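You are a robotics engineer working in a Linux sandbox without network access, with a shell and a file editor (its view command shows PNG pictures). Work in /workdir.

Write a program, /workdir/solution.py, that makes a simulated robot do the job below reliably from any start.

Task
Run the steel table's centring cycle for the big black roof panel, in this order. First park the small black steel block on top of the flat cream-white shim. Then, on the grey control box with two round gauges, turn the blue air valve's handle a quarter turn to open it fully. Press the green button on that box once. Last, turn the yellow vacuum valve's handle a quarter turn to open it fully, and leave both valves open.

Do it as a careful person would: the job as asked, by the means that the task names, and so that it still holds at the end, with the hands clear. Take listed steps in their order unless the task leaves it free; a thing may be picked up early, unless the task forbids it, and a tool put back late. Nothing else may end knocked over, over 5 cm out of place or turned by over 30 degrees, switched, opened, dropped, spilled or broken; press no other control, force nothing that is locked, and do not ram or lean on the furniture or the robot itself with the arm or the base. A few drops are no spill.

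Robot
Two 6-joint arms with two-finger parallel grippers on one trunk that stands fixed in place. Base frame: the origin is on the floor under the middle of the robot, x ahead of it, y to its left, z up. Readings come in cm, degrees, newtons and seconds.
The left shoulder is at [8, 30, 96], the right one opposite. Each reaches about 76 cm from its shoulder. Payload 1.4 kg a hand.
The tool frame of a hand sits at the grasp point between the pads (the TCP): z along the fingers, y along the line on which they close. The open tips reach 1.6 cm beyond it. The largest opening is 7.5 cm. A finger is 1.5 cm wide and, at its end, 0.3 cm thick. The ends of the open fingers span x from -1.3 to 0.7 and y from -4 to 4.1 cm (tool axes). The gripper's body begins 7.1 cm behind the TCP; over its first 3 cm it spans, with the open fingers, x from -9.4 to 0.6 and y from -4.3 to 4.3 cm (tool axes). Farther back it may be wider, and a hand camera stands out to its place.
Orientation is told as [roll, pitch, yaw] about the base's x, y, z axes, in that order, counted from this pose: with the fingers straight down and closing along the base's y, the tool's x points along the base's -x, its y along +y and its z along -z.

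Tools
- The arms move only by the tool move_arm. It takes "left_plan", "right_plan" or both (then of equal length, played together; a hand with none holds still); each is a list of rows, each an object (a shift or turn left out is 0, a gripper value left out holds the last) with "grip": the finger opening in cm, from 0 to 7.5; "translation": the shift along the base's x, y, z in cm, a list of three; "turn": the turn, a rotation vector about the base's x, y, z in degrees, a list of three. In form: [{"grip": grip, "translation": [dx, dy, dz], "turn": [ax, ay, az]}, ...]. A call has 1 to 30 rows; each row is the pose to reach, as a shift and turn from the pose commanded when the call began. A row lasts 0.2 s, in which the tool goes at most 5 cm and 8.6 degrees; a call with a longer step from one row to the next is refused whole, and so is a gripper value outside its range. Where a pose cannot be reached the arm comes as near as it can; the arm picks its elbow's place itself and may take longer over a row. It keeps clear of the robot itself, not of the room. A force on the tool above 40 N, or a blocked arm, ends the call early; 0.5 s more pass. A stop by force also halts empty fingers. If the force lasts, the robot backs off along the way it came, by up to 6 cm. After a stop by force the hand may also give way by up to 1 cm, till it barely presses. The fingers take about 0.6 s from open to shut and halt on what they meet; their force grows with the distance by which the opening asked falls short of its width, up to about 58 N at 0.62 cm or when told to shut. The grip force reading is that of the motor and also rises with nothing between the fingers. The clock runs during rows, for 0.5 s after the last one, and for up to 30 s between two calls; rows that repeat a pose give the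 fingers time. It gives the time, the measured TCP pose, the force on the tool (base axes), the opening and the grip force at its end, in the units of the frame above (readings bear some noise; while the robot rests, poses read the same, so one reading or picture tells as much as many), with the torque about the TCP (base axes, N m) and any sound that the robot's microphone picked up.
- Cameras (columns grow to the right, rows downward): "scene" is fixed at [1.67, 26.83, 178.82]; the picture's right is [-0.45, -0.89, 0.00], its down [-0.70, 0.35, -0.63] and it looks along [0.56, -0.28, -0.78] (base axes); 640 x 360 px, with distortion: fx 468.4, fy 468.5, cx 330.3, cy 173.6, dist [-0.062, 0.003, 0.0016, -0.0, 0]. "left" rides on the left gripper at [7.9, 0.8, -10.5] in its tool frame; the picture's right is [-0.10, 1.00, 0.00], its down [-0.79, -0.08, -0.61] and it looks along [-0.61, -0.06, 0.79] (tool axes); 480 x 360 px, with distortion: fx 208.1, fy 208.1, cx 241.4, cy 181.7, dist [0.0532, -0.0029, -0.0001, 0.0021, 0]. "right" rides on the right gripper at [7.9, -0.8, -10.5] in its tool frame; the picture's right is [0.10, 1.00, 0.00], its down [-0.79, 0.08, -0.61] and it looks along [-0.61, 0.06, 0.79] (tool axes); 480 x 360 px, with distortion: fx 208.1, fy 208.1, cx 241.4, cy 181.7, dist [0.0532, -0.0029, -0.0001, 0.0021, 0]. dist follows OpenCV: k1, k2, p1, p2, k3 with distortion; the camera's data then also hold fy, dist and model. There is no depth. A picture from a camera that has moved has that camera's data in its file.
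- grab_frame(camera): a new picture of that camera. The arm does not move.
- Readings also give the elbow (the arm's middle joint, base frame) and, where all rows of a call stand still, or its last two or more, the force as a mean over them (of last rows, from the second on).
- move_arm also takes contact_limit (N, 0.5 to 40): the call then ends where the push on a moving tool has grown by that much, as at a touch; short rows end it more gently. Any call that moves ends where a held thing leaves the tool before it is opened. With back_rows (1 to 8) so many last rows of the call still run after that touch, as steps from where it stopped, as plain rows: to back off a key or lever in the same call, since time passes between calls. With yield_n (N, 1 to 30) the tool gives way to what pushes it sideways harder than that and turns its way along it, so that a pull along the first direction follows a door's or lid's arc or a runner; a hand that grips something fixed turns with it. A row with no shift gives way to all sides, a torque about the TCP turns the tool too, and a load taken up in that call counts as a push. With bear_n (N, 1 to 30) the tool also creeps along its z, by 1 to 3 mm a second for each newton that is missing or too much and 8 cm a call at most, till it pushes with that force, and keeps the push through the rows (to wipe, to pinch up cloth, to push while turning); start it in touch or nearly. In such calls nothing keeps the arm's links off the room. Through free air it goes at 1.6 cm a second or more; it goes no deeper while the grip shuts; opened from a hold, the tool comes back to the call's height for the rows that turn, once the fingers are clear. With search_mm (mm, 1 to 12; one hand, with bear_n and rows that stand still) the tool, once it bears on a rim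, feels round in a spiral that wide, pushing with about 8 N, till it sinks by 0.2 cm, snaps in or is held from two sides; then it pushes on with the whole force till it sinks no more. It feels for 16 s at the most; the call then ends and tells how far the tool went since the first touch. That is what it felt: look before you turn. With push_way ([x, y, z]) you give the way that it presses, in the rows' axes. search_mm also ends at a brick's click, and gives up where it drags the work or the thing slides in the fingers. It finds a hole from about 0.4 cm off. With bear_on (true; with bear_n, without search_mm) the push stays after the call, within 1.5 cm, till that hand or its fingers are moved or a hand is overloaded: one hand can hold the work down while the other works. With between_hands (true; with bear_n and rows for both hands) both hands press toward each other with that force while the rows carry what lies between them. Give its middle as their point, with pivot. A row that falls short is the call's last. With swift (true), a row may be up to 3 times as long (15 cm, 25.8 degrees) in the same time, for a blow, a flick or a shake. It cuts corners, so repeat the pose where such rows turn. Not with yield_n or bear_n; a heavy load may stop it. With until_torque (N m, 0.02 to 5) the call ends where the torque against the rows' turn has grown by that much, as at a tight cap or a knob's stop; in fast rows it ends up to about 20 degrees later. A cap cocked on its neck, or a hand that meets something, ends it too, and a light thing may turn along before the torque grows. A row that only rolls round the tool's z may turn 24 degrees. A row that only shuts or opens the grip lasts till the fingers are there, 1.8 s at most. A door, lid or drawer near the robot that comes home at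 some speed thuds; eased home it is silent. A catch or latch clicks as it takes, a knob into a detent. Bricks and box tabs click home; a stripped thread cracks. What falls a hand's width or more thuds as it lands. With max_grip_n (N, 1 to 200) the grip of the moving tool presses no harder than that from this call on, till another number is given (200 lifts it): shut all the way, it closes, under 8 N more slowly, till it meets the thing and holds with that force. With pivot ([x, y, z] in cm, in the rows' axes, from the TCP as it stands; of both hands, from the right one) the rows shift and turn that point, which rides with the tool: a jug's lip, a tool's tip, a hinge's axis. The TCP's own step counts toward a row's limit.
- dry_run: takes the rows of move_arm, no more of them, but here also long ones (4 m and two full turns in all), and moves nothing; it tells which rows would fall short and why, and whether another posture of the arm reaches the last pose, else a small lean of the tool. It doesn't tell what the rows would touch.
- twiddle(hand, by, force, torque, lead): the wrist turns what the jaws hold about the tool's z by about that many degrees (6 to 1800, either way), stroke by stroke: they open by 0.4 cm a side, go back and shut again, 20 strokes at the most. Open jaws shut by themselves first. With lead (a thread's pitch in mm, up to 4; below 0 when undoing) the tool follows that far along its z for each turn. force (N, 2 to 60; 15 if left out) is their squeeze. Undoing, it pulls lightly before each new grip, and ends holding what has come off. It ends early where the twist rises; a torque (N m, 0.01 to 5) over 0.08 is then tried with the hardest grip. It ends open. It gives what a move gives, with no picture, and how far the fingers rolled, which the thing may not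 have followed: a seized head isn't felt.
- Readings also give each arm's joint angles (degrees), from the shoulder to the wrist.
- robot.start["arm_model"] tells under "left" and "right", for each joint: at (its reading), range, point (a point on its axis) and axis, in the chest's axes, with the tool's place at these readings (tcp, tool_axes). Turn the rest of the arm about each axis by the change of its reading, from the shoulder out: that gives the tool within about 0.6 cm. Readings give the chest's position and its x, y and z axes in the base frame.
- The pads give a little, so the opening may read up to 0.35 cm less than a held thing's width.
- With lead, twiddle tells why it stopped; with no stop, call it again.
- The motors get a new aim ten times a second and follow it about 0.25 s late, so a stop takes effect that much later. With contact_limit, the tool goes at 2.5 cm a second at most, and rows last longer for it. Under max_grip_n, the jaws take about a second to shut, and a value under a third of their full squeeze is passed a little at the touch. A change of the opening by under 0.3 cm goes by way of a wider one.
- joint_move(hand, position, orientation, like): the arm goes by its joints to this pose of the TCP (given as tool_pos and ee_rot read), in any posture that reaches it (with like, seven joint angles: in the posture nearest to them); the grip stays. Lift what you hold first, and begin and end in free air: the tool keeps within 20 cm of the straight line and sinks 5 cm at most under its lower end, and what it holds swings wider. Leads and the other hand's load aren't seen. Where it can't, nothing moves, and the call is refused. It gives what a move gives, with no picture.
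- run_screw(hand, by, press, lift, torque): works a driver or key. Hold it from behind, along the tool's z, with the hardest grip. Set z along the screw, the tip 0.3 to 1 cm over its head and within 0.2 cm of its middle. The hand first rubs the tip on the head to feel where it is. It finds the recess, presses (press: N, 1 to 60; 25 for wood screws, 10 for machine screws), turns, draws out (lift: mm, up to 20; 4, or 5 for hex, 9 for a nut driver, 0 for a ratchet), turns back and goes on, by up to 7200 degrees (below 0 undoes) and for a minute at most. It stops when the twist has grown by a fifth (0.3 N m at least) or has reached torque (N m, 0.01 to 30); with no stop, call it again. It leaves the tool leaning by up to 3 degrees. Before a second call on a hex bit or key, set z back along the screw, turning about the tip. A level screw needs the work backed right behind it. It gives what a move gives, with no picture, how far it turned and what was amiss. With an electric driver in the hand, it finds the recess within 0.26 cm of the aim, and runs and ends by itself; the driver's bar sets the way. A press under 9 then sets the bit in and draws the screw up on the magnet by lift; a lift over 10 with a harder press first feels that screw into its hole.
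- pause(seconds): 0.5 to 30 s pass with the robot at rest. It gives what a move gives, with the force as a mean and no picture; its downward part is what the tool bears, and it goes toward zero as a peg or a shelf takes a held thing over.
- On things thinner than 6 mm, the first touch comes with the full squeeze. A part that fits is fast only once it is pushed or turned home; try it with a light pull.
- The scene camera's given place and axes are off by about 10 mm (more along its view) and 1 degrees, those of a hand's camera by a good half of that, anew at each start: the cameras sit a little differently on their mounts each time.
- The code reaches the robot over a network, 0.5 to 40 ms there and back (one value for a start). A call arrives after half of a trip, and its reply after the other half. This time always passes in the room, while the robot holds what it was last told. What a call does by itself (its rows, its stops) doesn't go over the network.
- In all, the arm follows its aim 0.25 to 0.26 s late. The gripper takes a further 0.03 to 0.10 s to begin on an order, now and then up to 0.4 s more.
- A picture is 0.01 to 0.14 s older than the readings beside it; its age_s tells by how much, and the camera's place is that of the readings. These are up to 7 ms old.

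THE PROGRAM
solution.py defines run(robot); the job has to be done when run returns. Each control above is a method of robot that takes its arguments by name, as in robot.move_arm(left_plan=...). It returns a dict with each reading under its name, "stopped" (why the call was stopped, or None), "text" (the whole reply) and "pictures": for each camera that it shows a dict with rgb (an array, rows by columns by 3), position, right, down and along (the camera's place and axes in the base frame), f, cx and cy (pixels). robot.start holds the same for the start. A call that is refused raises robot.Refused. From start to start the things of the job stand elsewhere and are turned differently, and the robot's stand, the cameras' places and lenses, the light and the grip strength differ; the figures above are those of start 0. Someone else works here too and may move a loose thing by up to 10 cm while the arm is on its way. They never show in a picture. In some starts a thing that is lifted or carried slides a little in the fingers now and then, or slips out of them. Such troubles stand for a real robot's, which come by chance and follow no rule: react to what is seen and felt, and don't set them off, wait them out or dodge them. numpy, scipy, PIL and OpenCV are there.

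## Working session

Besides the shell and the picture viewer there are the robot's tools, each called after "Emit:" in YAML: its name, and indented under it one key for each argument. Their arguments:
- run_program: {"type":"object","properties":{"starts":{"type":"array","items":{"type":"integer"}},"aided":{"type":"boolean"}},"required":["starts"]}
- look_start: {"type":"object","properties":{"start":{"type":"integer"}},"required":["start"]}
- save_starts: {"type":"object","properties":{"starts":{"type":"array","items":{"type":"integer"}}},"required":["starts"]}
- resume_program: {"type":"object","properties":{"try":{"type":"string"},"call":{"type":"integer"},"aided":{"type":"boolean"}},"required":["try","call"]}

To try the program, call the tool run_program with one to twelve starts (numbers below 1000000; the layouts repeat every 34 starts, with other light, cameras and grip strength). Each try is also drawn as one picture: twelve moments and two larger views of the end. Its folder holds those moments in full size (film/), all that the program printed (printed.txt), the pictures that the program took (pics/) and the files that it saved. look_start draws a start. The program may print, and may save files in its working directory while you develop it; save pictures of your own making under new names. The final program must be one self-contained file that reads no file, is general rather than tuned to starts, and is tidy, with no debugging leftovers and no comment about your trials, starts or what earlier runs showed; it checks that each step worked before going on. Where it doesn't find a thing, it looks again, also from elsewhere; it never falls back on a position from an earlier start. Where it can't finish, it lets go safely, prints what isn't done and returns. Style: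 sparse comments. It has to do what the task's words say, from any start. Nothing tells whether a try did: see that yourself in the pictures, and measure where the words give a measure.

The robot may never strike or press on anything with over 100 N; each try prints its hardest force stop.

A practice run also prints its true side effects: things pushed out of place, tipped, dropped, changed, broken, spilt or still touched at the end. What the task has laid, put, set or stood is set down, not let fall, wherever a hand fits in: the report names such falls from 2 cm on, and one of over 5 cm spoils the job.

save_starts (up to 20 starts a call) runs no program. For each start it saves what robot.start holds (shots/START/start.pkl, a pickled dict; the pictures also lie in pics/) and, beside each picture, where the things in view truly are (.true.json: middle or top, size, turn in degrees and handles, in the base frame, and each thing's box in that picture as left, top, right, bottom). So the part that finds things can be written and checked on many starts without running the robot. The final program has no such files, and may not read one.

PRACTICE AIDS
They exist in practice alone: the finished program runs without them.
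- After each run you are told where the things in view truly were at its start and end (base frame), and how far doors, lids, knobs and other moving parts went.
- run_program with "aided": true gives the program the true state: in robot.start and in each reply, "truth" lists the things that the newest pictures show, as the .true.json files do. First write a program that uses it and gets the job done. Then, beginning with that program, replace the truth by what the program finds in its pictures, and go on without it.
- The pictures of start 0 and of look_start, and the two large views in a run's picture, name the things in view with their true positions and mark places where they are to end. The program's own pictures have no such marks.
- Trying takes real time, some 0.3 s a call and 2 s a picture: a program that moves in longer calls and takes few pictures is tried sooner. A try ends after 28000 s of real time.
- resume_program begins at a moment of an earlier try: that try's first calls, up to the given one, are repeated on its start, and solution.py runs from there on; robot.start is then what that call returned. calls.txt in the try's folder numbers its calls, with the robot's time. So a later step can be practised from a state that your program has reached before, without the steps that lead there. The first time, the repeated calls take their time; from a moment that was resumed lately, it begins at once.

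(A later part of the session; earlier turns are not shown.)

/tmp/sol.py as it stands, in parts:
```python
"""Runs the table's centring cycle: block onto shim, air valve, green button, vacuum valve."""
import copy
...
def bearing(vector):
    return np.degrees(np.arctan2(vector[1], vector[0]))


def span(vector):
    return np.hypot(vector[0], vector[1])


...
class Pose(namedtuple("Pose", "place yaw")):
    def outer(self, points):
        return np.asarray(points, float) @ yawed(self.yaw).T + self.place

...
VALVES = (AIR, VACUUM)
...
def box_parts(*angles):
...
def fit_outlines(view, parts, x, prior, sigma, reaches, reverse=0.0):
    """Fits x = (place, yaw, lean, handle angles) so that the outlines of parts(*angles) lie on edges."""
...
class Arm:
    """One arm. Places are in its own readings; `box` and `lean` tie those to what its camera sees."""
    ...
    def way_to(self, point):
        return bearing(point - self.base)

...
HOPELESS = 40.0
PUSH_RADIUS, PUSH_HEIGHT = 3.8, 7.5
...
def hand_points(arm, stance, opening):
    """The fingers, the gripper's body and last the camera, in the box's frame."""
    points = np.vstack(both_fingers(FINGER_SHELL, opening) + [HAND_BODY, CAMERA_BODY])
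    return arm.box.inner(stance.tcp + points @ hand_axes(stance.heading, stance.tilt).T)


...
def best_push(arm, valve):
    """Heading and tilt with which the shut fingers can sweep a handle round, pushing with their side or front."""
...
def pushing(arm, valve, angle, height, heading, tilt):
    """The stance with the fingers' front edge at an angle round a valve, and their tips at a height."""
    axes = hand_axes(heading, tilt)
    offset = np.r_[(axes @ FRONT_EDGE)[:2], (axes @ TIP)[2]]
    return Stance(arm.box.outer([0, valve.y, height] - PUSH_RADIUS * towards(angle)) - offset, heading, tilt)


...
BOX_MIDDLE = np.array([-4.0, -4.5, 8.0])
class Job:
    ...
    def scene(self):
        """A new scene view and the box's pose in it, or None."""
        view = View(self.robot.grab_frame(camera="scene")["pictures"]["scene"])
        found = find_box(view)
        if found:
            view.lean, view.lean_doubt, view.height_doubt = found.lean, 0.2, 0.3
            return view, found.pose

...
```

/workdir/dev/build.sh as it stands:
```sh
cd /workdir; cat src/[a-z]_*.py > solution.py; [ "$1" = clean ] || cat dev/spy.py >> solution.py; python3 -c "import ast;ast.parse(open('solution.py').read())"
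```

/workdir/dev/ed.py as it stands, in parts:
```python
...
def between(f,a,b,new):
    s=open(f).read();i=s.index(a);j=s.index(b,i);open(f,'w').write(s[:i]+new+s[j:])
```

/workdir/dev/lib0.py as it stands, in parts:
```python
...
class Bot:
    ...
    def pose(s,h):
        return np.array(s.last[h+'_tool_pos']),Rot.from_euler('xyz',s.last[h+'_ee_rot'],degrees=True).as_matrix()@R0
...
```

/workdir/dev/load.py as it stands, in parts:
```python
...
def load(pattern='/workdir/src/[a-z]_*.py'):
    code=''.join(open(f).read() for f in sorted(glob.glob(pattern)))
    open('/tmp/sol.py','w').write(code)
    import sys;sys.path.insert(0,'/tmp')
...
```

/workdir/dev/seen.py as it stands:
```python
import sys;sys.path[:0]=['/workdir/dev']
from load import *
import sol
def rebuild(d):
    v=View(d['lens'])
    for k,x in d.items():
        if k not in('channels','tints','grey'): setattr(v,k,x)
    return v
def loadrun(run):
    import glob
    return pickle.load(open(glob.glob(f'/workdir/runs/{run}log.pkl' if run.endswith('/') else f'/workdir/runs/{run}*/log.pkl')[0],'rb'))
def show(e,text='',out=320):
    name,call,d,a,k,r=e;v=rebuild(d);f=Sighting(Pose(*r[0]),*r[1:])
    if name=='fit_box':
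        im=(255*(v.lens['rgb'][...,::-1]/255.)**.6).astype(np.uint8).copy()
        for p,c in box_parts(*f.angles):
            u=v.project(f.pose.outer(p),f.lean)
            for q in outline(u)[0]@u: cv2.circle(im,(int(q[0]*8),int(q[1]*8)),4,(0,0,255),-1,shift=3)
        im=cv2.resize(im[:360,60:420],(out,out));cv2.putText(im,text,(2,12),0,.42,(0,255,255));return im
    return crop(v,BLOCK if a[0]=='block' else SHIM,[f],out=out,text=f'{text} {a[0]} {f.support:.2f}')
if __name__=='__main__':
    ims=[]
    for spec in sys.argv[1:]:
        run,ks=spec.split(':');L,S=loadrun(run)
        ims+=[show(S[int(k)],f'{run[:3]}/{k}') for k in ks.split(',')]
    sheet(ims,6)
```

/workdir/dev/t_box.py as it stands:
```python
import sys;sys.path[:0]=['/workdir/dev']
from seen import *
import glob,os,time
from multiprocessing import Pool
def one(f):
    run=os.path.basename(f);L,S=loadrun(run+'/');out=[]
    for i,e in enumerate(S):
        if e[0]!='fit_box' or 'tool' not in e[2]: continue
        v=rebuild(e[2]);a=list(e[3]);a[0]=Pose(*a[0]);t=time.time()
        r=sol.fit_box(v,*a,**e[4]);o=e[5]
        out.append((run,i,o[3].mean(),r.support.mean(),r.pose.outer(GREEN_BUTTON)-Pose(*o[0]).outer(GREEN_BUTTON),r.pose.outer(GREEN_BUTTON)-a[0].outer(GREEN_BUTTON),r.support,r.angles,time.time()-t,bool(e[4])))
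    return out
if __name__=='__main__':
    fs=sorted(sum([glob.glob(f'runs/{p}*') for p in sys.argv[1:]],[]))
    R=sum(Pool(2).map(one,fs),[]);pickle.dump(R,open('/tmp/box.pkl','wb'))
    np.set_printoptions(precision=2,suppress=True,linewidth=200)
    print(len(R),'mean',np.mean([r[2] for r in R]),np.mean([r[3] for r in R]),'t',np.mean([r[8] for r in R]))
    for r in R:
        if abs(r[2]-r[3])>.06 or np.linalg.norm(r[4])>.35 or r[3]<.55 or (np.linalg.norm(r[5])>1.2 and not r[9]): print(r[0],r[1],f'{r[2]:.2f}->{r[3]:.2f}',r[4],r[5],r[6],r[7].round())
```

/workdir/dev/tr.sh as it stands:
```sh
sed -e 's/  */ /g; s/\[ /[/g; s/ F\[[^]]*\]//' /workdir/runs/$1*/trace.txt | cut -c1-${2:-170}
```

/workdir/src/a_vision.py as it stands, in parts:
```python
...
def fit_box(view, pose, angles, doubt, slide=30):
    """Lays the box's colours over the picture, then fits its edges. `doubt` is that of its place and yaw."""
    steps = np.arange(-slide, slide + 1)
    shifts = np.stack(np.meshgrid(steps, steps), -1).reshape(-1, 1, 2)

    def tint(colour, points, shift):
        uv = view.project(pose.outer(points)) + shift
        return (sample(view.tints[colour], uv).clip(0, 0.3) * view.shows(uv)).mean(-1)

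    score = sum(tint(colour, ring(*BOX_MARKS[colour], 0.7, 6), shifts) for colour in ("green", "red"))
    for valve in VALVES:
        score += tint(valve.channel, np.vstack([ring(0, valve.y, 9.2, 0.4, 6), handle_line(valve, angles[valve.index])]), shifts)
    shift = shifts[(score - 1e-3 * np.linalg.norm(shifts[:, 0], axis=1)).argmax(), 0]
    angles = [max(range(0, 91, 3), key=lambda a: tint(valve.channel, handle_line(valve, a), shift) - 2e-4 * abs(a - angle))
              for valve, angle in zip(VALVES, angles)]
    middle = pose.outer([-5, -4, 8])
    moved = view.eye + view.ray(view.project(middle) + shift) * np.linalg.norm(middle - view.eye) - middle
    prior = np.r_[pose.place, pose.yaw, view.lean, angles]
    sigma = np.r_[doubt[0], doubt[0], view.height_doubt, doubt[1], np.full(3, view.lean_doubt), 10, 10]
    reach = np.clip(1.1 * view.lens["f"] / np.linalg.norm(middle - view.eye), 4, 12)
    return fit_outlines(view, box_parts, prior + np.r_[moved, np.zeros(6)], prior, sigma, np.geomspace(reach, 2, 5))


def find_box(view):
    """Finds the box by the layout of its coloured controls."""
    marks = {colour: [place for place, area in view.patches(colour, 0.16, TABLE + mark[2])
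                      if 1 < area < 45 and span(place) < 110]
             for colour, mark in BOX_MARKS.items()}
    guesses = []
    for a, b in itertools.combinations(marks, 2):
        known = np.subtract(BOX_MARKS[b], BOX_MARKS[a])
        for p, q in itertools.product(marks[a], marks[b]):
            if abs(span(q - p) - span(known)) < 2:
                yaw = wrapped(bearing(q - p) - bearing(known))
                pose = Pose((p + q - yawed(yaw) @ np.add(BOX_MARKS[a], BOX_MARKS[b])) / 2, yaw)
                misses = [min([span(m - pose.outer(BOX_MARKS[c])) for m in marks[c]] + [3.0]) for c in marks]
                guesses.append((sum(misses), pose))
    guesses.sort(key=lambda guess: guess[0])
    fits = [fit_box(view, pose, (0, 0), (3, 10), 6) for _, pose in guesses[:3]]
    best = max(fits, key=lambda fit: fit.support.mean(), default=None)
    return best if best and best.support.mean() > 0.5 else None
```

```bash
cd /workdir; cp -r src old/src4; python3 - <<'E'
import sys;sys.path[:0]=['dev']; from ed import *
sub(A,'''    return fit_outlines(view, box_parts, prior + np.r_[moved, np.zeros(6)], prior, sigma, np.geomspace(reach, 2, 5))
''','''    fits = [fit_outlines(view, box_parts, prior + share * np.r_[moved, np.zeros(6)], prior, sigma, np.geomspace(first, 2, 5))
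            for share, first in ((1, reach), (0, reach), (0, 4))]
    return max(fits, key=lambda fit: fit.support.sum())
''')
E
sed -i 's/ or r\[3\]<.55 or/ or min(r[6][2:4].max(),r[6][:2].max())<.4 or/' dev/t_box.py; python3 dev/t_box.py 011 012 013 014 015 | cut -c1-175
```

```text
283 mean 0.6766240696030482 0.7053405378999815 t 1.4790243538024148
011_start27 20 0.49->0.85 [ 1.09 -0.04 -0.14] [0.08 0.31 0.24] [0.84 0.89 0.79 0.78 0.67 0.72 0.97 0.97 0.97] [0. 0.]
011_start27 26 0.35->0.36 [ 0.02 -0.01 -0.02] [-0.01  0.    0.16] [0.72 0.86 0.   0.37 0.61 0.65 0.   0.   0.  ] [91.  1.]
011_start28 26 0.26->0.52 [ 0.38 -0.1   0.43] [ 0.16 -0.19  0.12] [0.75 0.92 0.92 0.87 0.49 0.58 0.13 0.   0.  ] [91.  0.]
011_start30 3 0.28->0.28 [0. 0. 0.] [-1.64  1.86  0.74] [0.34 0.37 0.35 0.27 0.12 0.2  0.24 0.28 0.33] [-10.  -1.]
011_start30 4 0.25->0.25 [0. 0. 0.] [ 0.05  0.75 -0.01] [0.43 0.25 0.35 0.36 0.07 0.07 0.36 0.21 0.14] [-3. -1.]
011_start30 5 0.32->0.32 [0. 0. 0.] [-1.99  0.7   0.48] [0.32 0.5  0.3  0.27 0.48 0.38 0.21 0.21 0.24] [-8. -3.]
011_start31 23 0.38->0.58 [ 0.36 -0.06 -0.14] [ 0.24 -0.16 -0.09] [0.79 0.92 0.91 0.85 0.72 0.6  0.41 0.   0.  ] [91.  0.]
012_start10 26 0.39->0.75 [ 1.36 -0.06 -0.58] [ 0.06  0.38 -0.16] [0.38 0.92 0.92 0.98 0.   0.69 0.96 0.95 0.95] [90.  1.]
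012_start10 27 0.42->0.74 [ 1.96 -0.21 -0.93] [ 1.34 -0.07 -0.57] [0.43 0.92 0.83 0.95 0.   0.63 0.98 0.95 0.96] [90.  0.]
012_start10 28 0.55->0.55 [0. 0. 0.] [ 0.65 -0.66 -0.59] [0.68 0.69 0.19 0.15 0.57 0.76 0.64 0.72 0.55] [93. -2.]
012_start10 29 0.38->0.38 [ 0. -0. -0.] [ 1.28  0.04 -0.04] [0.71 0.93 0.   0.58 0.6  0.64 0.   0.   0.  ] [90.  0.]
012_start13 28 0.40->0.70 [ 1.74 -0.3  -0.76] [0.02 0.01 0.09] [0.47 0.91 0.76 0.8  0.   0.55 0.95 0.96 0.93] [91.  1.]
012_start13 29 0.50->0.50 [0. 0. 0.] [ 0.48 -0.65 -0.51] [0.53 0.63 0.16 0.13 0.53 0.77 0.54 0.71 0.52] [93. -3.]
012_start13 30 0.35->0.35 [ 0.01 -0.   -0.01] [ 1.28  0.05 -0.07] [0.67 0.84 0.   0.68 0.35 0.62 0.   0.   0.  ] [89.  0.]
012_start30 23 0.32->0.66 [ 1.52 -0.32 -0.71] [-0.01  0.01  0.04] [0.   0.96 0.9  0.78 0.   0.5  0.92 0.93 0.97] [90.  1.]
012_start30 24 0.52->0.52 [0.   0.01 0.  ] [ 0.28 -0.57 -0.46] [0.6  0.7  0.23 0.17 0.61 0.75 0.46 0.6  0.52] [92. -3.]
012_start30 25 0.29->0.29 [0. 0. 0.] [ 0.94  0.12 -0.04] [0.64 0.92 0.   0.   0.48 0.58 0.   0.   0.  ] [90.  1.]
012_start36 24 0.42->0.69 [ 1.35 -0.1  -0.86] [-0.07  0.25  0.02] [0.06 0.91 0.85 0.89 0.   0.63 0.96 0.96 0.98] [89.  1.]
012_start36 25 0.68->0.68 [0. 0. 0.] [ 1.33 -0.28 -0.82] [0.08 0.92 0.79 0.87 0.   0.61 0.97 0.96 0.97] [90.  1.]
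012_start36 27 0.32->0.32 [0. 0. 0.] [ 0.04 -0.02  0.03] [0.66 0.87 0.   0.2  0.64 0.49 0.   0.   0.  ] [90.  1.]
013_start103 20 0.41->0.84 [ 1.07 -0.03 -0.38] [-0.09  0.15  0.6 ] [0.86 0.97 0.73 0.78 0.65 0.64 0.97 0.97 0.97] [ 0. -0.]
013_start103 21 0.53->0.53 [-0. -0.  0.] [ 1.1   0.52 -0.35] [0.94 0.83 0.75 0.95 0.68 0.59 0.   0.   0.  ] [-0.  0.]
013_start103 22 0.48->0.84 [ 1.19 -0.11 -0.4 ] [-0.04 -0.6   0.04] [0.76 0.87 0.74 0.79 0.73 0.72 0.96 0.98 0.97] [92.  0.]
013_start103 23 0.69->0.69 [0. 0. 0.] [ 1.32  0.34 -0.81] [0.11 0.86 0.72 0.75 0.   0.82 0.98 0.98 0.95] [90.  0.]
013_start103 24 0.39->0.68 [ 1.49 -0.22 -0.94] [ 0.    0.04 -0.05] [0.13 0.85 0.73 0.78 0.   0.75 0.97 0.97 0.96] [89.  1.]
013_start103 25 0.52->0.52 [0. 0. 0.] [ 0.03 -0.74 -0.03] [0.55 0.71 0.14 0.2  0.6  0.73 0.57 0.67 0.51] [92. -3.]
013_start103 26 0.37->0.37 [0. 0. 0.] [ 1.42  0.   -0.49] [0.68 0.93 0.   0.27 0.7  0.7  0.   0.   0.  ] [91.  0.]
013_start105 26 0.31->0.31 [ 0.   -0.01  0.  ] [-0.18  0.24  0.27] [0.63 0.93 0.   0.   0.59 0.62 0.   0.   0.  ] [91.  1.]
013_start106 26 0.32->0.32 [ 0.    0.01 -0.  ] [-0.28  0.    0.21] [0.71 0.92 0.   0.   0.66 0.58 0.   0.   0.  ] [91.  1.]
013_start107 27 0.33->0.33 [0. 0. 0.] [ 0.06 -0.04  0.04] [0.69 0.88 0.   0.26 0.5  0.67 0.   0.   0.  ] [88.  1.]
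013_start109 24 0.43->0.71 [ 1.41 -0.17 -0.91] [-0.04  0.19  0.18] [0.22 0.91 0.78 0.71 0.17 0.65 0.97 0.97 0.97] [90.  1.]
013_start109 25 0.68->0.68 [0. 0. 0.] [ 1.36 -0.36 -0.96] [0.21 0.92 0.81 0.68 0.   0.62 0.97 0.96 0.95] [89.  1.]
013_start110 35 0.55->0.85 [ 1.55  0.43 -0.46] [ 1.81  0.5  -0.93] [0.85 0.92 0.81 0.83 0.77 0.88 0.87 0.91 0.84] [1. 0.]
013_start111 23 0.43->0.88 [ 1.07  0.01 -0.23] [0.08 0.12 0.16] [0.93 0.93 0.89 0.95 0.7  0.63 0.94 0.95 0.96] [0. 0.]
013_start111 29 0.30->0.30 [ 0.01 -0.01 -0.01] [-0.02 -0.03  0.06] [0.62 0.83 0.   0.13 0.57 0.55 0.   0.   0.  ] [90.  1.]
014_start110 24 0.58->0.86 [ 0.91  0.94 -0.32] [ 1.77  0.43 -0.91] [0.91 0.96 0.75 0.78 0.79 0.84 0.93 0.91 0.84] [-0. -0.]
014_start110 25 0.42->0.46 [ 0.77 -0.22 -0.34] [ 0.64  0.33 -0.33] [0.6  0.48 0.86 0.49 0.59 0.17 0.55 0.2  0.24] [-3. -3.]
014_start110 26 0.63->0.63 [-0. -0.  0.] [ 1.14  0.4  -0.25] [0.94 0.94 0.92 0.9  0.66 0.63 0.   0.44 0.23] [0. 1.]
014_start110 29 0.41->0.70 [ 1.77 -0.22 -0.79] [ 0.04 -0.    0.03] [0.31 0.92 0.85 0.87 0.   0.53 0.96 0.93 0.94] [91.  0.]
014_start110 30 0.52->0.52 [0. 0. 0.] [ 0.41 -0.48 -0.56] [0.61 0.64 0.18 0.18 0.56 0.72 0.61 0.69 0.51] [93. -3.]
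014_start110 31 0.41->0.41 [0. 0. 0.] [ 1.24 -0.03 -0.3 ] [0.62 0.91 0.   0.73 0.52 0.66 0.   0.   0.26] [90.  1.]
014_start113 32 0.31->0.31 [-0.  0.  0.] [-0.14 -0.2   0.14] [0.64 0.81 0.   0.1  0.71 0.55 0.   0.   0.  ] [91.  1.]
014_start114 30 0.30->0.30 [ 0. -0. -0.] [-0.3   0.03  0.34] [0.58 0.92 0.   0.   0.57 0.61 0.   0.   0.  ] [91.  1.]
014_start116 25 0.60->0.60 [0. 0. 0.] [-1.48  0.21 -1.21] [0.67 0.75 0.26 0.23 0.73 0.85 0.69 0.68 0.58] [ 1. -2.]
014_start116 26 0.49->0.49 [0. 0. 0.] [0.37 0.29 0.05] [0.56 0.61 0.22 0.15 0.64 0.38 0.57 0.7  0.56] [ 1. -3.]
014_start116 27 0.31->0.57 [ 0.41 -0.01  0.02] [ 1.18  0.22 -0.01] [0.94 0.94 0.91 0.82 0.4  0.66 0.   0.23 0.21] [0. 1.]
014_start116 32 0.33->0.33 [0. 0. 0.] [-0.09  0.27  0.05] [0.77 0.93 0.   0.   0.67 0.57 0.   0.   0.  ] [90.  0.]
014_start117 29 0.44->0.73 [ 1.48 -0.15 -0.95] [ 0.05  0.3  -0.06] [0.2  0.94 0.94 0.93 0.   0.64 0.97 0.97 0.98] [90.  1.]
014_start117 30 0.41->0.74 [ 1.87 -0.17 -0.99] [ 1.47 -0.35 -0.95] [0.26 0.92 0.92 0.95 0.   0.68 0.98 0.97 0.97] [89.  1.]
014_start117 31 0.55->0.55 [0. 0. 0.] [ 0.48 -0.4  -0.67] [0.71 0.68 0.18 0.16 0.54 0.74 0.68 0.72 0.57] [92. -3.]
014_start117 32 0.38->0.38 [0. 0. 0.] [ 0.96  0.22 -0.04] [0.71 0.88 0.   0.32 0.56 0.61 0.   0.   0.34] [90. -1.]
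014_start118 36 0.32->0.32 [-0. -0.  0.] [-0.05 -0.    0.16] [0.65 0.82 0.   0.14 0.68 0.6  0.   0.   0.  ] [91.  0.]
014_start119 27 0.38->0.66 [ 1.63 -0.27 -0.76] [0.02 0.03 0.02] [0.19 0.91 0.68 0.78 0.   0.58 0.91 0.94 0.9 ] [90.  0.]
014_start119 28 0.54->0.54 [0. 0. 0.] [ 0.48 -0.51 -0.68] [0.67 0.65 0.17 0.14 0.65 0.74 0.6  0.73 0.54] [96. -3.]
014_start119 29 0.36->0.36 [0. 0. 0.] [ 1.35  0.03 -0.21] [0.66 0.82 0.   0.58 0.61 0.6  0.   0.   0.  ] [91.  0.]
014_start120 30 0.32->0.32 [ 0.01 -0.01 -0.01] [ 0.08 -0.03  0.06] [0.59 0.83 0.   0.3  0.57 0.61 0.   0.   0.  ] [90.  1.]
015_start121 29 0.32->0.32 [0. 0. 0.] [-0.12  0.3   0.21] [0.79 0.96 0.   0.   0.56 0.55 0.   0.   0.  ] [91.  1.]
015_start122 29 0.31->0.32 [ 0.01 -0.   -0.01] [-0.24  0.11  0.18] [0.69 0.93 0.   0.   0.63 0.6  0.   0.   0.  ] [91.  1.]
015_start123 29 0.47->0.87 [ 1.09 -0.04 -0.13] [ 0.3  -0.48  0.3 ] [0.91 0.88 0.79 0.9  0.66 0.77 0.95 0.97 0.97] [ 0. -0.]
015_start123 32 0.42->0.70 [ 1.34 -0.15 -0.91] [-0.21 -0.    0.47] [0.19 0.92 0.78 0.88 0.   0.62 0.97 0.97 0.97] [89.  1.]
015_start123 33 0.69->0.69 [0. 0. 0.] [ 1.31 -0.21 -0.94] [0.13 0.9  0.79 0.84 0.   0.64 0.98 0.96 0.95] [88.  1.]
015_start123 35 0.31->0.31 [ 0.02 -0.01 -0.02] [ 0.29 -0.11 -0.16] [0.61 0.84 0.   0.26 0.49 0.57 0.   0.   0.  ] [90.  1.]
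015_start124 11 0.60->0.60 [0. 0. 0.] [-2.31 -1.51 -1.1 ] [0.71 0.69 0.23 0.28 0.73 0.75 0.72 0.7  0.59] [ 1. -2.]
015_start124 30 0.39->0.71 [ 1.35 -0.1  -0.66] [ 0.02  0.01 -0.04] [0.47 0.87 0.81 0.91 0.   0.64 0.89 0.88 0.89] [92.  0.]
015_start124 31 0.52->0.52 [0. 0. 0.] [ 0.38 -0.37 -0.72] [0.62 0.66 0.16 0.17 0.57 0.72 0.63 0.68 0.49] [96. -2.]
015_start124 32 0.40->0.40 [ 0.    0.   -0.01] [ 1.21  0.33 -0.06] [0.73 0.94 0.13 0.67 0.67 0.47 0.   0.   0.  ] [92. -0.]
015_start125 25 0.51->0.85 [ 1.05 -0.   -0.04] [-0.01 -0.01  0.35] [0.89 0.91 0.84 0.85 0.66 0.65 0.94 0.95 0.93] [ 0. -0.]
015_start125 29 0.39->0.70 [ 1.7  -0.25 -0.78] [-0.    0.07 -0.03] [0.36 0.89 0.89 0.84 0.   0.56 0.93 0.95 0.91] [91.  1.]
015_start125 30 0.52->0.52 [0. 0. 0.] [ 0.26 -0.71 -0.31] [0.64 0.62 0.14 0.15 0.65 0.72 0.56 0.69 0.53] [94. -3.]
015_start125 31 0.38->0.38 [ 0.  0. -0.] [ 1.21 -0.04 -0.01] [0.68 0.91 0.   0.57 0.58 0.67 0.   0.   0.  ] [90.  0.]
015_start126 28 0.34->0.35 [ 0.01 -0.   -0.  ] [-0.05 -0.16  0.14] [0.66 0.88 0.   0.39 0.58 0.61 0.   0.   0.  ] [89.  1.]
```

```bash
cd /workdir; python3 - <<'E'
import sys;sys.path[:0]=['dev']; from ed import *
between(A,'''    fits = [fit_outlines(view, box_parts, prior + share''','''

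def find_box''','''    start = prior + np.r_[moved, np.zeros(6)]
    # From afar a label's edge is easily taken for the box's, so one fit begins without the labels.
    rough = fit_outlines(view, lambda *angles: box_parts(*angles)[:-3], start, prior, sigma, np.geomspace(reach, 3, 3))
    starts = (start, reach), (np.r_[rough.pose.place, rough.pose.yaw, rough.lean, rough.angles], 4), (prior, 4)
    fits = [fit_outlines(view, box_parts, x, prior, sigma, np.geomspace(first, 2, 4)) for x, first in starts]
    return max(fits, key=lambda fit: fit.support.sum())
''')
sub('dev/t_box.py',"if abs(r[2]-r[3])>.06 or np.linalg.norm(r[4])>.35 or min(r[6][2:4].max(),r[6][:2].max())<.4 or (np.linalg.norm(r[5])>1.2 and not r[9]):","if r[2]-r[3]>.03 or np.sort(r[6])[-3:].mean()<.85 and r[6][6:].max()>0 or np.sort(r[6])[-2:].mean()<.73:")
E
python3 dev/t_box.py 011 012 013 014 015 | cut -c1-175
```

```text
283 mean 0.6766240696030482 0.721068421340673 t 1.4995795273528083
011_start30 3 0.28->0.32 [-0.28 -0.92 -0.72] [-1.92  0.94  0.02] [0.47 0.37 0.19 0.3  0.44 0.35 0.14 0.29 0.35] [-7. -3.]
011_start30 4 0.25->0.25 [-0.24  0.32  0.35] [-0.19  1.07  0.35] [0.46 0.23 0.34 0.33 0.07 0.09 0.35 0.22 0.17] [ 2. -0.]
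011_start30 5 0.32->0.32 [-0.14 -0.29  0.16] [-2.12  0.41  0.64] [0.41 0.51 0.24 0.25 0.52 0.38 0.17 0.2  0.24] [-7. -3.]
012_start36 12 0.64->0.64 [ 0.01 -0.01 -0.01] [-0.71  1.59  0.24] [0.92 0.89 0.49 0.59 0.63 0.64 0.25 0.66 0.7 ] [-2. -0.]
013_start111 29 0.30->0.30 [ 0. -0. -0.] [-0.02 -0.03  0.06] [0.61 0.84 0.   0.12 0.57 0.54 0.   0.   0.  ] [90.  1.]
014_start110 31 0.41->0.41 [ 0.01 -0.   -0.  ] [ 1.25 -0.03 -0.31] [0.62 0.91 0.   0.74 0.52 0.64 0.   0.   0.26] [90.  1.]
014_start116 27 0.31->0.32 [0.03 0.01 0.06] [0.81 0.23 0.04] [0.75 0.65 0.25 0.31 0.3  0.65 0.   0.   0.  ] [-0.  2.]
014_start119 22 0.77->0.77 [-0.    0.02  0.03] [-0.48 -0.12 -1.25] [0.79 0.93 0.7  0.69 0.73 0.79 0.75 0.82 0.78] [ 0. -0.]
015_start123 35 0.31->0.31 [ 0.03 -0.   -0.02] [ 0.29 -0.11 -0.16] [0.6  0.85 0.   0.26 0.5  0.59 0.   0.   0.  ] [90.  1.]
```

```bash
cd /workdir; cat > dev/t_push.py <<'E'
import sys;sys.path[:0]=['/workdir/dev']
from load import *
import json,glob
class R: pass
def boxpose(n):
    T=json.load(open(glob.glob(f'shots/{n}/pics/*scene.true.json')[0]))
    T=T if isinstance(T,list) else T['things']
    T={t['name']:t for t in T}
    a,v=np.array(T['air valve']['pivot']),np.array(T['vacuum valve']['pivot'])
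    return Pose(np.r_[a[:2],90.3],bearing(a-v)-90)
r=R();r.start=pickle.load(open('shots/0/start.pkl','rb'))
arms=[Arm(r,s) for s in('left','right')]
for n in range(34):
    box=boxpose(n);o=f'{n} {box.place[:2]} {box.yaw:.0f}'
    for arm in arms:
        arm.box=box;o+=f' |{arm.side[0]} d{span(box.outer(BOX_MIDDLE)-arm.base):.0f}'
        for valve in VALVES:
            c,h,t=best_push(arm,valve)
            if c<HOPELESS:
                P=np.vstack([hand_points(arm,pushing(arm,valve,a,PUSH_HEIGHT,h,t),0) for a in range(-45,101,10)])
                g=min(np.maximum(np.hypot(P[:,0]+11,P[:,1]-y)-1.3,P[:,2]-7.3).min() for y in(1.5,-3.5,-8.5))
                o+=f'  c{c:.1f} h{h-arm.way_to(box.outer([0,valve.y,0])):.0f} t{t} g{g:.1f}'
            else: o+='  --'
    print(o)
E
python3 dev/t_push.py
```

```text
0 [60.5 23.5] 0 |l d52  c0.2 h0 t38 g2.6  c0.5 h0 t42 g2.4 |r d70  --  --
1 [60.5 23.5] 0 |l d52  c0.2 h0 t38 g2.6  c0.5 h0 t42 g2.4 |r d70  --  --
2 [60.5 23.5] 0 |l d52  c0.2 h0 t38 g2.6  c0.5 h0 t42 g2.4 |r d70  --  --
3 [60.5 23.5] 0 |l d52  c0.2 h0 t38 g2.6  c0.5 h0 t42 g2.4 |r d70  --  --
4 [60.5 23.5] 0 |l d52  c0.2 h0 t38 g2.6  c0.5 h0 t42 g2.4 |r d70  --  --
5 [60.5 23.5] 0 |l d52  c0.2 h0 t38 g2.6  c0.5 h0 t42 g2.4 |r d70  --  --
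6 [60.5 23.5] 0 |l d52  c0.2 h0 t38 g2.6  c0.5 h0 t42 g2.4 |r d70  --  --
7 [60.5 23.5] 0 |l d52  c0.2 h0 t38 g2.6  c0.5 h0 t42 g2.4 |r d70  --  --
8 [65.5 28.5] 0 |l d56  c0.6 h-5 t46 g2.3  c1.0 h0 t46 g2.2 |r d77  --  --
9 [60.5 23.5] 0 |l d52  c0.2 h0 t38 g2.6  c0.5 h0 t42 g2.4 |r d70  --  --
10 [65.5 28.5] 0 |l d56  c0.6 h-5 t46 g2.3  c1.0 h0 t46 g2.2 |r d77  --  --
11 [60.5 23.5] 0 |l d52  c0.2 h0 t38 g2.6  c0.5 h0 t42 g2.4 |r d70  --  --
12 [60.5 23.5] 0 |l d52  c0.2 h0 t38 g2.6  c0.5 h0 t42 g2.4 |r d70  --  --
13 [65.5 28.5] 0 |l d56  c0.6 h-5 t46 g2.3  c1.0 h0 t46 g2.2 |r d77  --  --
14 [60.5 23.5] 0 |l d52  c0.2 h0 t38 g2.6  c0.5 h0 t42 g2.4 |r d70  --  --
15 [60.5 23.5] 0 |l d52  c0.2 h0 t38 g2.6  c0.5 h0 t42 g2.4 |r d70  --  --
16 [60.5 23.5] 0 |l d52  c0.2 h0 t38 g2.6  c0.5 h0 t42 g2.4 |r d70  --  --
17 [65.5 28.5] 0 |l d56  c0.6 h-5 t46 g2.3  c1.0 h0 t46 g2.2 |r d77  --  --
18 [60.5 23.5] 0 |l d52  c0.2 h0 t38 g2.6  c0.5 h0 t42 g2.4 |r d70  --  --
19 [60.5 23.5] 0 |l d52  c0.2 h0 t38 g2.6  c0.5 h0 t42 g2.4 |r d70  --  --
20 [60.5 23.5] 0 |l d52  c0.2 h0 t38 g2.6  c0.5 h0 t42 g2.4 |r d70  --  --
21 [60.5 23.5] 0 |l d52  c0.2 h0 t38 g2.6  c0.5 h0 t42 g2.4 |r d70  --  --
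22 [60.5 33.5] 0 |l d51  c0.1 h-5 t36 g2.7  c0.2 h0 t38 g2.6 |r d78  --  --
23 [65.5 28.5] 0 |l d56  c0.6 h-5 t46 g2.3  c1.0 h0 t46 g2.2 |r d77  --  --
24 [60.5 23.5] 0 |l d52  c0.2 h0 t38 g2.6  c0.5 h0 t42 g2.4 |r d70  --  --
25 [65.5 28.5] 0 |l d56  c0.6 h-5 t46 g2.3  c1.0 h0 t46 g2.2 |r d77  --  --
26 [55.5 28.5] 0 |l d46  c0.0 h-5 t36 g2.7  c0.0 h0 t36 g2.7 |r d71  --  --
27 [60.5 23.5] 0 |l d52  c0.2 h0 t38 g2.6  c0.5 h0 t42 g2.4 |r d70  --  --
28 [ 66.5 -19.1] -45 |l d74  --  -- |r d56  c5.5 h-15 t46 g1.6  c1.6 h-35 t42 g2.4
29 [60.5 23.5] 0 |l d52  c0.2 h0 t38 g2.6  c0.5 h0 t42 g2.4 |r d70  --  --
30 [65.5 23.5] 0 |l d57  c0.7 h0 t46 g2.3  c2.3 h-5 t46 g2.2 |r d74  --  --
31 [ 66.5 -19.1] -45 |l d74  --  -- |r d56  c5.5 h-15 t46 g1.6  c1.6 h-35 t42 g2.4
32 [60.5 23.5] 0 |l d52  c0.2 h0 t38 g2.6  c0.5 h0 t42 g2.4 |r d70  --  --
33 [60.5 23.5] 0 |l d52  c0.2 h0 t38 g2.6  c0.5 h0 t42 g2.4 |r d70  --  --
```

```bash
cd /workdir; sh dev/build.sh; sh dev/tr.sh 011_start28 170 | sed -n '/> push_handle/,/< push_handle/p' | grep -v 'TRUTH \(green\|red\|white\|gauge\|cent\)' | head -42
```

```text
> push_handle right air valve
 #28 r t84 pos[59.75 -16.25 105.14] lag[0.39 0.47 -0.14] rot[0.2 -0.8 -0.2] sl0.9 o0.0 
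 #29 r t85 pos[61.73 -15.86 102.53] lag[0.51 0.08 -0.56] rot[0.1 -0.2 0.1] sl0.9 o0.0 
 see 21 box [67.54 -19.55 89.04] -44.6 lean [4.39 -3.28 -3.28] [-0.99 -0.05] [0.92 0.89 0.92 0.88 0.67 0.53 0.92 0.54 0. ]
 #31 r t88 pos[65.3 -16.38 96.84] lag[0.36 -0.13 0.4 ] rot[0.3 -1.3 -0.2] sl0.2 o0.0 
 #32 r t89 pos[66.23 -16.14 100.12] lag[-0.94 -0.43 -2.11] rot[-1.2 4.1 -0.2] sl0.2 o0.0 
 #33 r t91 pos[66.51 -16.04 98.88] lag[-0.59 -0.58 -2.07] rot[-1.1 3.3 -0.4] sl0.2 o0.0 
 TRUTH air valve 0.1
 #34 r t92 pos[67.12 -15.8 98.44] lag[-0.78 -0.96 -2.5 ] rot[-1.4 4.2 -0.5] sl0.2 o0.0 
 #35 r t93 pos[67.49 -15.74 98.95] lag[-0.92 -1.31 -3.52] rot[-2.1 5.8 -0.7] sl0.3 o0.0 
 #36 r t96 pos[67.53 -15.92 98.29] lag[-1.11 -1.47 -3.78] rot[-2.4 6.1 -0.8] sl0.8 o0.0 
 TRUTH air valve 6.5
 #37 r t98 pos[67.16 -16.13 97.6 ] lag[-3.03 -1.48 -3.44] rot[-3.6 9.6 -1.1] sl0.2 o0.0 
 TRUTH air valve 42.1
 #38 r t100 pos[64.56 -16.82 97.27] lag[-2.31 -0.7 -2.97] rot[-2.5 7.6 -0.3] sl0.2 o0.0 
 #39 r t105 pos[63.14 -17.14 96.6 ] lag[-1.96 -0.07 -1.93] rot[-1. 5.5 0.6] sl1.8 o0.0 
 #40 r t107 pos[62.01 -17.39 96.54] lag[-1.51 -0.36 -1.03] rot[-0.9 4.1 0.4] sl3.3 o0.0 
 TRUTH air valve 42.2
 #41 r t108 pos[61.63 -17.84 96.6 ] lag[-1. -0.96 -0.21] rot[-1.3 1.9 -0.7] sl3.6 o0.0 
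 TRUTH air valve 46.0
 #42 r t110 pos[61.12 -18.41 96.68] lag[-0.1 -1.48 0.55] rot[-1.3 -0.1 -1.4] sl3.9 o0.0 
 TRUTH air valve 50.2
 #43 r t111 pos[61.14 -18.83 96.75] lag[0.73 -2.15 1.26] rot[-1.8 -2.2 -2.4] sl3.8 o0.0 
 TRUTH air valve 63.2
 #44 r t112 pos[61.52 -19.9 97.06] lag[1.19 -2.07 1.68] rot[-1.7 -3.9 -2.6] sl3.7 o0.0 
 TRUTH air valve 73.3
 #45 r t113 pos[61.72 -20.66 97.08] lag[1.62 -2.12 2.18] rot[-1.4 -5.2 -3. ] sl3.8 o0.0 
 TRUTH air valve 87.5
 #46 r t114 pos[62.28 -21.59 97.46] lag[1.77 -1.88 2.3 ] rot[-1.6 -5.5 -2.8] sl3.5 o0.0 
 TRUTH air valve 89.7
 #47 r t115 pos[62.38 -21.76 97.55] lag[2.22 -2.08 2.45] rot[-1.8 -6.5 -3. ] sl3.2 o0.0 
 TRUTH air valve 90.0
 #48 r t116 pos[62.43 -21.8 97.54] lag[2.74 -2.37 2.63] rot[-1.8 -7.8 -3.4] sl3.0 o0.0 
 #49 r t117 pos[62.45 -21.82 97.56] lag[3.28 -2.69 2.79] rot[-1.9 -9.2 -4.1] sl3.0 o0.0 
 #50 r t119 pos[62.18 -20.54 97.34] lag[-0.12 0.18 0.46] rot[0.1 -0.7 -0.2] sl3.7 o0.0 
 #51 r t121 pos[62.01 -20.61 102.48] lag[0.05 0.25 -0.18] rot[-0. 0.1 -0.1] sl1.5 o0.0 
< push_handle True
> push_handle right vacuum valve
 #69 r t147 pos[56.4 -19.66 105.71] lag[-0.05 0.3 -0.71] rot[-0.3 0.8 -0.2] sl0.9 o0.0 
 #70 r t148 pos[59.29 -21.17 102.37] lag[0.12 -0.03 -0.42] rot[0.2 0.2 0.2] sl0.8 o0.0 
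 see 26 box [66.83 -19.52 88.65] -44.6 lean [4.47 -2.35 -4.03] [97.93 -0.75] [0.73 0.44 0.11 0.25 0.27 0.56 0. 0. 0. ]
 #72 r t152 pos[60.24 -21.75 101.81] lag[0.15 -0.22 0.14] rot[0.4 -0.2 0.1] sl0.3 o0.0 
```

Emit:
run_program:
  starts: [62,65,96,99]
  aided: true

```text
start 62: the program ran to its end; ended at 196 s after 100 calls; force stops 0; side effects: none; picture: runs/016_start62/film.png
truly, at the start (base frame, cm): setting block middle [35.2, -50.2, 91.2], turned -176.0 degrees; nylon shim middle [51.5, -38.5, 90.4], turned -160.0 degrees; air valve middle [65.2, -17.8, 98.7], turned to 0.0 degrees (shut 0.0, open 90.0); green centre button middle [59.8, -10.3, 96.9], slid to -0.0 (shut 0.0, open 0.4); vacuum valve middle [58.4, -24.5, 98.7], turned to 0.0 degrees (shut 0.0, open 90.0); brass air union middle [40.0, -47.7, 90.9], turned -45.0 degrees; centring pusher middle [40.6, -72.1, 94.3], slid to 0.0 (shut 0.0, open 4.5)
truly, at the end (base frame, cm): setting block middle [51.5, -38.5, 92.0], turned -160.0 degrees; nylon shim middle [51.6, -38.5, 90.4], turned -160.0 degrees; air valve middle [65.2, -20.4, 98.7], turned to 90.0 degrees (shut 0.0, open 90.0); green centre button middle [59.8, -10.3, 96.9], slid to -0.0 (shut 0.0, open 0.4); vacuum valve middle [58.4, -27.1, 98.7], turned to 90.0 degrees (shut 0.0, open 90.0); brass air union middle [40.0, -47.7, 90.9], turned -45.0 degrees; white feed button middle [52.7, -17.3, 96.9], slid to -0.0 (shut 0.0, open 0.4); red release button middle [56.2, -13.8, 96.9], slid to -0.0 (shut 0.0, open 0.4)
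truly, parts that move: air valve turns from 0 (shut) to 90 (open) degrees: 0 at the start, 0 to 90 on the way, 90 at the end; green centre button slides from 0 (shut) to 4 (open) mm: -0 at the start, -0 to 3.9 on the way, -0 at the end; vacuum valve turns from 0 (shut) to 90 (open) degrees: 0 at the start, 0 to 90 on the way, 90 at the end; centring pusher slides from 0 (shut) to 45 (open) mm: 0 at the start, 0 to 0 on the way, 0 at the end; white feed button slides from 0 (shut) to 4 (open) mm: -0 at the start, -0 to -0 on the way, -0 at the end; red release button slides from 0 (shut) to 4 (open) mm: -0 at the start, -0 to -0 on the way, -0 at the end; gauge needle turns from 0 (shut) to 270 (open) degrees: 0 at the start, 0 to 180 on the way, 180 at the end; gauge needle turns from 0 (shut) to 270 (open) degrees: 0 at the start, 0 to 0 on the way, 0 at the end
Done: the block is on the shim, the green button was pressed and both valves are open.

start 65: the program ran to its end; ended at 200 s after 101 calls; force stops 0; side effects: none; picture: runs/016_start65/film.png
truly, at the start (base frame, cm): setting block middle [46.2, -39.1, 91.2], turned -133.0 degrees; nylon shim middle [52.9, -42.3, 90.4], turned -49.0 degrees; air valve middle [65.2, -17.8, 98.7], turned to 0.0 degrees (shut 0.0, open 90.0); green centre button middle [59.8, -10.3, 96.9], slid to -0.0 (shut 0.0, open 0.4); vacuum valve middle [58.4, -24.5, 98.7], turned to 0.0 degrees (shut 0.0, open 90.0); centring pusher middle [40.6, -72.1, 94.3], slid to 0.0 (shut 0.0, open 4.5); brass air union middle [57.2, -54.3, 90.9], turned -45.0 degrees
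truly, at the end (base frame, cm): setting block middle [52.4, -42.6, 92.0], turned -71.0 degrees; nylon shim middle [53.0, -42.3, 90.4], turned -50.0 degrees; air valve middle [65.2, -20.4, 98.7], turned to 90.0 degrees (shut 0.0, open 90.0); green centre button middle [59.8, -10.3, 96.9], slid to -0.0 (shut 0.0, open 0.4); vacuum valve middle [58.4, -27.1, 98.7], turned to 90.0 degrees (shut 0.0, open 90.0); white feed button middle [52.7, -17.3, 96.9], slid to -0.0 (shut 0.0, open 0.4); red release button middle [56.2, -13.8, 96.9], slid to -0.0 (shut 0.0, open 0.4); brass air union middle [57.2, -54.3, 90.9], turned -45.0 degrees
truly, parts that move: air valve turns from 0 (shut) to 90 (open) degrees: 0 at the start, 0 to 90 on the way, 90 at the end; green centre button slides from 0 (shut) to 4 (open) mm: -0 at the start, -0 to 4 on the way, -0 at the end; vacuum valve turns from 0 (shut) to 90 (open) degrees: 0 at the start, 0 to 90 on the way, 90 at the end; centring pusher slides from 0 (shut) to 45 (open) mm: 0 at the start, 0 to 0 on the way, 0 at the end; white feed button slides from 0 (shut) to 4 (open) mm: -0 at the start, -0 to -0 on the way, -0 at the end; red release button slides from 0 (shut) to 4 (open) mm: -0 at the start, -0 to -0 on the way, -0 at the end; gauge needle turns from 0 (shut) to 270 (open) degrees: 0 at the start, 0 to 180 on the way, 180 at the end; gauge needle turns from 0 (shut) to 270 (open) degrees: 0 at the start, 0 to 247.5 on the way, 247.5 at the end
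Done: the block is on the shim, the green button was pressed and both valves are open.

start 96: the program ran to its end; ended at 200 s after 99 calls; force stops 0; side effects: none; picture: runs/016_start96/film.png
truly, at the start (base frame, cm): setting block middle [35.2, -50.2, 91.2], turned -176.0 degrees; nylon shim middle [51.5, -38.5, 90.4], turned -160.0 degrees; air valve middle [65.2, -17.8, 98.7], turned to 0.0 degrees (shut 0.0, open 90.0); green centre button middle [59.8, -10.3, 96.9], slid to -0.0 (shut 0.0, open 0.4); vacuum valve middle [58.4, -24.5, 98.7], turned to 0.0 degrees (shut 0.0, open 90.0); brass air union middle [40.0, -47.7, 90.9], turned -45.0 degrees; centring pusher middle [40.6, -72.1, 94.3], slid to 0.0 (shut 0.0, open 4.5)
truly, at the end (base frame, cm): setting block middle [51.5, -38.4, 92.0], turned -160.0 degrees; nylon shim middle [51.6, -38.5, 90.4], turned -160.0 degrees; air valve middle [65.2, -20.4, 98.7], turned to 90.0 degrees (shut 0.0, open 90.0); green centre button middle [59.8, -10.3, 96.9], slid to -0.0 (shut 0.0, open 0.4); vacuum valve middle [58.4, -27.1, 98.7], turned to 90.0 degrees (shut 0.0, open 90.0); brass air union middle [40.0, -47.7, 90.9], turned -45.0 degrees; white feed button middle [52.7, -17.3, 96.9], slid to -0.0 (shut 0.0, open 0.4); red release button middle [56.2, -13.8, 96.9], slid to -0.0 (shut 0.0, open 0.4)
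truly, parts that move: air valve turns from 0 (shut) to 90 (open) degrees: 0 at the start, 0 to 90 on the way, 90 at the end; green centre button slides from 0 (shut) to 4 (open) mm: -0 at the start, -0 to 4 on the way, -0 at the end; vacuum valve turns from 0 (shut) to 90 (open) degrees: 0 at the start, 0 to 90 on the way, 90 at the end; centring pusher slides from 0 (shut) to 45 (open) mm: 0 at the start, 0 to 0 on the way, 0 at the end; white feed button slides from 0 (shut) to 4 (open) mm: -0 at the start, -0 to -0 on the way, -0 at the end; red release button slides from 0 (shut) to 4 (open) mm: -0 at the start, -0 to -0 on the way, -0 at the end; gauge needle turns from 0 (shut) to 270 (open) degrees: 0 at the start, 0 to 180 on the way, 180 at the end; gauge needle turns from 0 (shut) to 270 (open) degrees: 0 at the start, 0 to 0 on the way, 0 at the end
Done: the block is on the shim, the green button was pressed and both valves are open.

start 99: the program ran to its end; ended at 193 s after 96 calls; force stops 0; side effects: none; picture: runs/016_start99/film.png
truly, at the start (base frame, cm): setting block middle [46.2, -39.1, 91.2], turned -133.0 degrees; nylon shim middle [52.9, -42.3, 90.4], turned -49.0 degrees; air valve middle [65.2, -17.8, 98.7], turned to 0.0 degrees (shut 0.0, open 90.0); green centre button middle [59.8, -10.3, 96.9], slid to -0.0 (shut 0.0, open 0.4); vacuum valve middle [58.4, -24.5, 98.7], turned to 0.0 degrees (shut 0.0, open 90.0); centring pusher middle [40.6, -72.1, 94.3], slid to 0.0 (shut 0.0, open 4.5)
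truly, at the end (base frame, cm): setting block middle [52.7, -42.4, 92.0], turned -73.0 degrees; nylon shim middle [53.0, -42.5, 90.4], turned -49.0 degrees; air valve middle [65.2, -20.4, 98.7], turned to 90.0 degrees (shut 0.0, open 90.0); green centre button middle [59.8, -10.3, 96.9], slid to -0.0 (shut 0.0, open 0.4); vacuum valve middle [58.4, -27.1, 98.7], turned to 90.0 degrees (shut 0.0, open 90.0); white feed button middle [52.7, -17.3, 96.9], slid to -0.0 (shut 0.0, open 0.4); red release button middle [56.2, -13.8, 96.9], slid to -0.0 (shut 0.0, open 0.4); brass air union middle [57.2, -54.3, 90.9], turned -45.0 degrees
truly, parts that move: air valve turns from 0 (shut) to 90 (open) degrees: 0 at the start, 0 to 90 on the way, 90 at the end; green centre button slides from 0 (shut) to 4 (open) mm: -0 at the start, -0 to 4 on the way, -0 at the end; vacuum valve turns from 0 (shut) to 90 (open) degrees: 0 at the start, 0 to 90 on the way, 90 at the end; centring pusher slides from 0 (shut) to 45 (open) mm: 0 at the start, 0 to 0 on the way, 0 at the end; white feed button slides from 0 (shut) to 4 (open) mm: -0 at the start, -0 to -0 on the way, -0 at the end; red release button slides from 0 (shut) to 4 (open) mm: -0 at the start, -0 to -0 on the way, -0 at the end; gauge needle turns from 0 (shut) to 270 (open) degrees: 0 at the start, 0 to 180 on the way, 180 at the end; gauge needle turns from 0 (shut) to 270 (open) degrees: 0 at the start, 0 to 247.5 on the way, 247.5 at the end
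Done: the block is on the shim, the green button was pressed and both valves are open.
```

```bash
cd /workdir; python3 dev/sum.py 016; python3 dev/clear.py 016; for s in 62 65; do echo == $s; grep -n 'TRUTH \(gauge\|cent\|vac\)\|click\|^> ' runs/016_start$s/trace.txt | cut -c1-110 | grep -v sight| tail -32; done
```

```text
016_62 miss(0.1,-0.0) z92.0 yaw0 lift4.3 tilt3 r0/30 inspT(0.1,0.1) B[.65 .60 .55 .58] S[.69 .34] push[T, T] F17 ang90/90 click#64
016_65 miss(-0.2,-0.7) z92.0 yaw-21 lift4.5 tilt3 r90/30 inspT(0.0,0.0) B[.68 .61 .59 .55 .70] S[.72 .30] push[T, T] F21 ang90/90 click#66
016_96 miss(0.1,-0.1) z92.0 yaw0 lift4.3 tilt3 r0/30 inspT(0.0,0.0) B[.70 .68 .52 .63 .59] S[.63 .26] push[T, T] F21 ang90/90 click#61
016_99 miss(-0.3,-0.2) z92.0 yaw-24 lift4.3 tilt3 r90/30 inspT(0.3,0.1) B[.69 .66 .60 .60] S[.77 .48] push[T, T] F23 ang90/90 click#62
start62 r red1.5 white1.5 green2.6 top-0.1 camtop0.8 push z 6.1-9.6 press [ 0.2  0.6 -0.2] last ang [91. 91.] min sup 0.72
start65 r red1.8 white1.4 green2.3 top0.1 camtop1.7 push z 7.2-7.9 press [ 0.4  0.6 -0.1] last ang [91. 91.] min sup 0.88
start96 r red1.5 white1.5 green2.9 top-0.4 camtop0.9 push z 6.1-9.4 press [ 0.3  0.8 -0.1] last ang [90. 91.] min sup 0.84
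start99 r red1.7 white1.5 green2.2 top0.0 camtop1.8 push z 6.3-8.0 press [ 0.4  0.6 -0.2] last ang [91. 91.] min sup 0.78
== 62
110:      TRUTH gauge needle[72.1, -24.0, 96.0] 217.6
113:      TRUTH gauge needle[72.1, -24.0, 96.0] 238.8
116:      TRUTH gauge needle[72.1, -24.0, 96.0] 244.9
118:      TRUTH gauge needle[72.1, -24.0, 96.0] 246.7
120:      TRUTH gauge needle[72.1, -24.0, 96.0] 247.3
122:      TRUTH gauge needle[72.1, -24.0, 96.0] 247.5
129:> press_button
136:   #64 r t143 pos[ 60.19 -10.52  97.05] lag[-0.7  -0.06 -1.97] rot[-1.3  2.7  0.4] sl7.7 o0.0 F[3.4, 1.1, 
144:> push_handle right vacuum valve
153:      TRUTH vacuum valve 0.4
155:      TRUTH vacuum valve 0.7
157:      TRUTH vacuum valve 1.1
159:      TRUTH vacuum valve 3.2
161:      TRUTH vacuum valve 6.1
163:      TRUTH vacuum valve 11.5
165:      TRUTH vacuum valve 18.4
167:      TRUTH vacuum valve 22.1
169:      TRUTH vacuum valve 28.1
171:      TRUTH vacuum valve 38.1
173:      TRUTH vacuum valve 48.6
175:      TRUTH vacuum valve 59.8
176:      TRUTH gauge needle[64.3, -31.8, 96.0] 33.0
178:      TRUTH vacuum valve 73.9
179:      TRUTH gauge needle[64.3, -31.8, 96.0] 136.0
181:      TRUTH vacuum valve 89.0
182:      TRUTH gauge needle[64.3, -31.8, 96.0] 168.0
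184:      TRUTH vacuum valve 90.0
185:      TRUTH gauge needle[64.3, -31.8, 96.0] 177.5
187:      TRUTH gauge needle[64.3, -31.8, 96.0] 179.5
189:      TRUTH gauge needle[64.3, -31.8, 96.0] 179.9
191:      TRUTH gauge needle[64.3, -31.8, 96.0] 180.0
197:> recover
== 65
89:> push_handle right air valve
118:      TRUTH gauge needle[72.1, -24.0, 96.0] 77.3
121:      TRUTH gauge needle[72.1, -24.0, 96.0] 185.4
124:      TRUTH gauge needle[72.1, -24.0, 96.0] 225.6
126:      TRUTH gauge needle[72.1, -24.0, 96.0] 239.7
128:      TRUTH gauge needle[72.1, -24.0, 96.0] 244.7
130:      TRUTH gauge needle[72.1, -24.0, 96.0] 247.1
132:      TRUTH gauge needle[72.1, -24.0, 96.0] 247.4
136:      TRUTH gauge needle[72.1, -24.0, 96.0] 247.5
139:> press_button
146:   #66 r t145 pos[ 59.83 -10.09  99.04] lag[-0.7  -0.07 -2.06] rot[-1.3  2.9  0.3] sl7.1 o0.0 F[3.1, 0.5, 
153:> push_handle right vacuum valve
163:      TRUTH vacuum valve 1.3
165:      TRUTH vacuum valve 5.0
167:      TRUTH vacuum valve 10.1
169:      TRUTH vacuum valve 11.9
171:      TRUTH vacuum valve 20.1
173:      TRUTH vacuum valve 22.9
175:      TRUTH vacuum valve 29.6
177:      TRUTH vacuum valve 39.7
179:      TRUTH vacuum valve 51.1
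181:      TRUTH vacuum valve 76.9
182:      TRUTH gauge needle[64.3, -31.8, 96.0] 60.8
184:      TRUTH vacuum valve 77.7
185:      TRUTH gauge needle[64.3, -31.8, 96.0] 161.0
187:      TRUTH vacuum valve 83.6
188:      TRUTH gauge needle[64.3, -31.8, 96.0] 177.9
190:      TRUTH vacuum valve 90.0
191:      TRUTH gauge needle[64.3, -31.8, 96.0] 179.7
193:      TRUTH gauge needle[64.3, -31.8, 96.0] 179.9
195:      TRUTH gauge needle[64.3, -31.8, 96.0] 180.0
203:> recover
```

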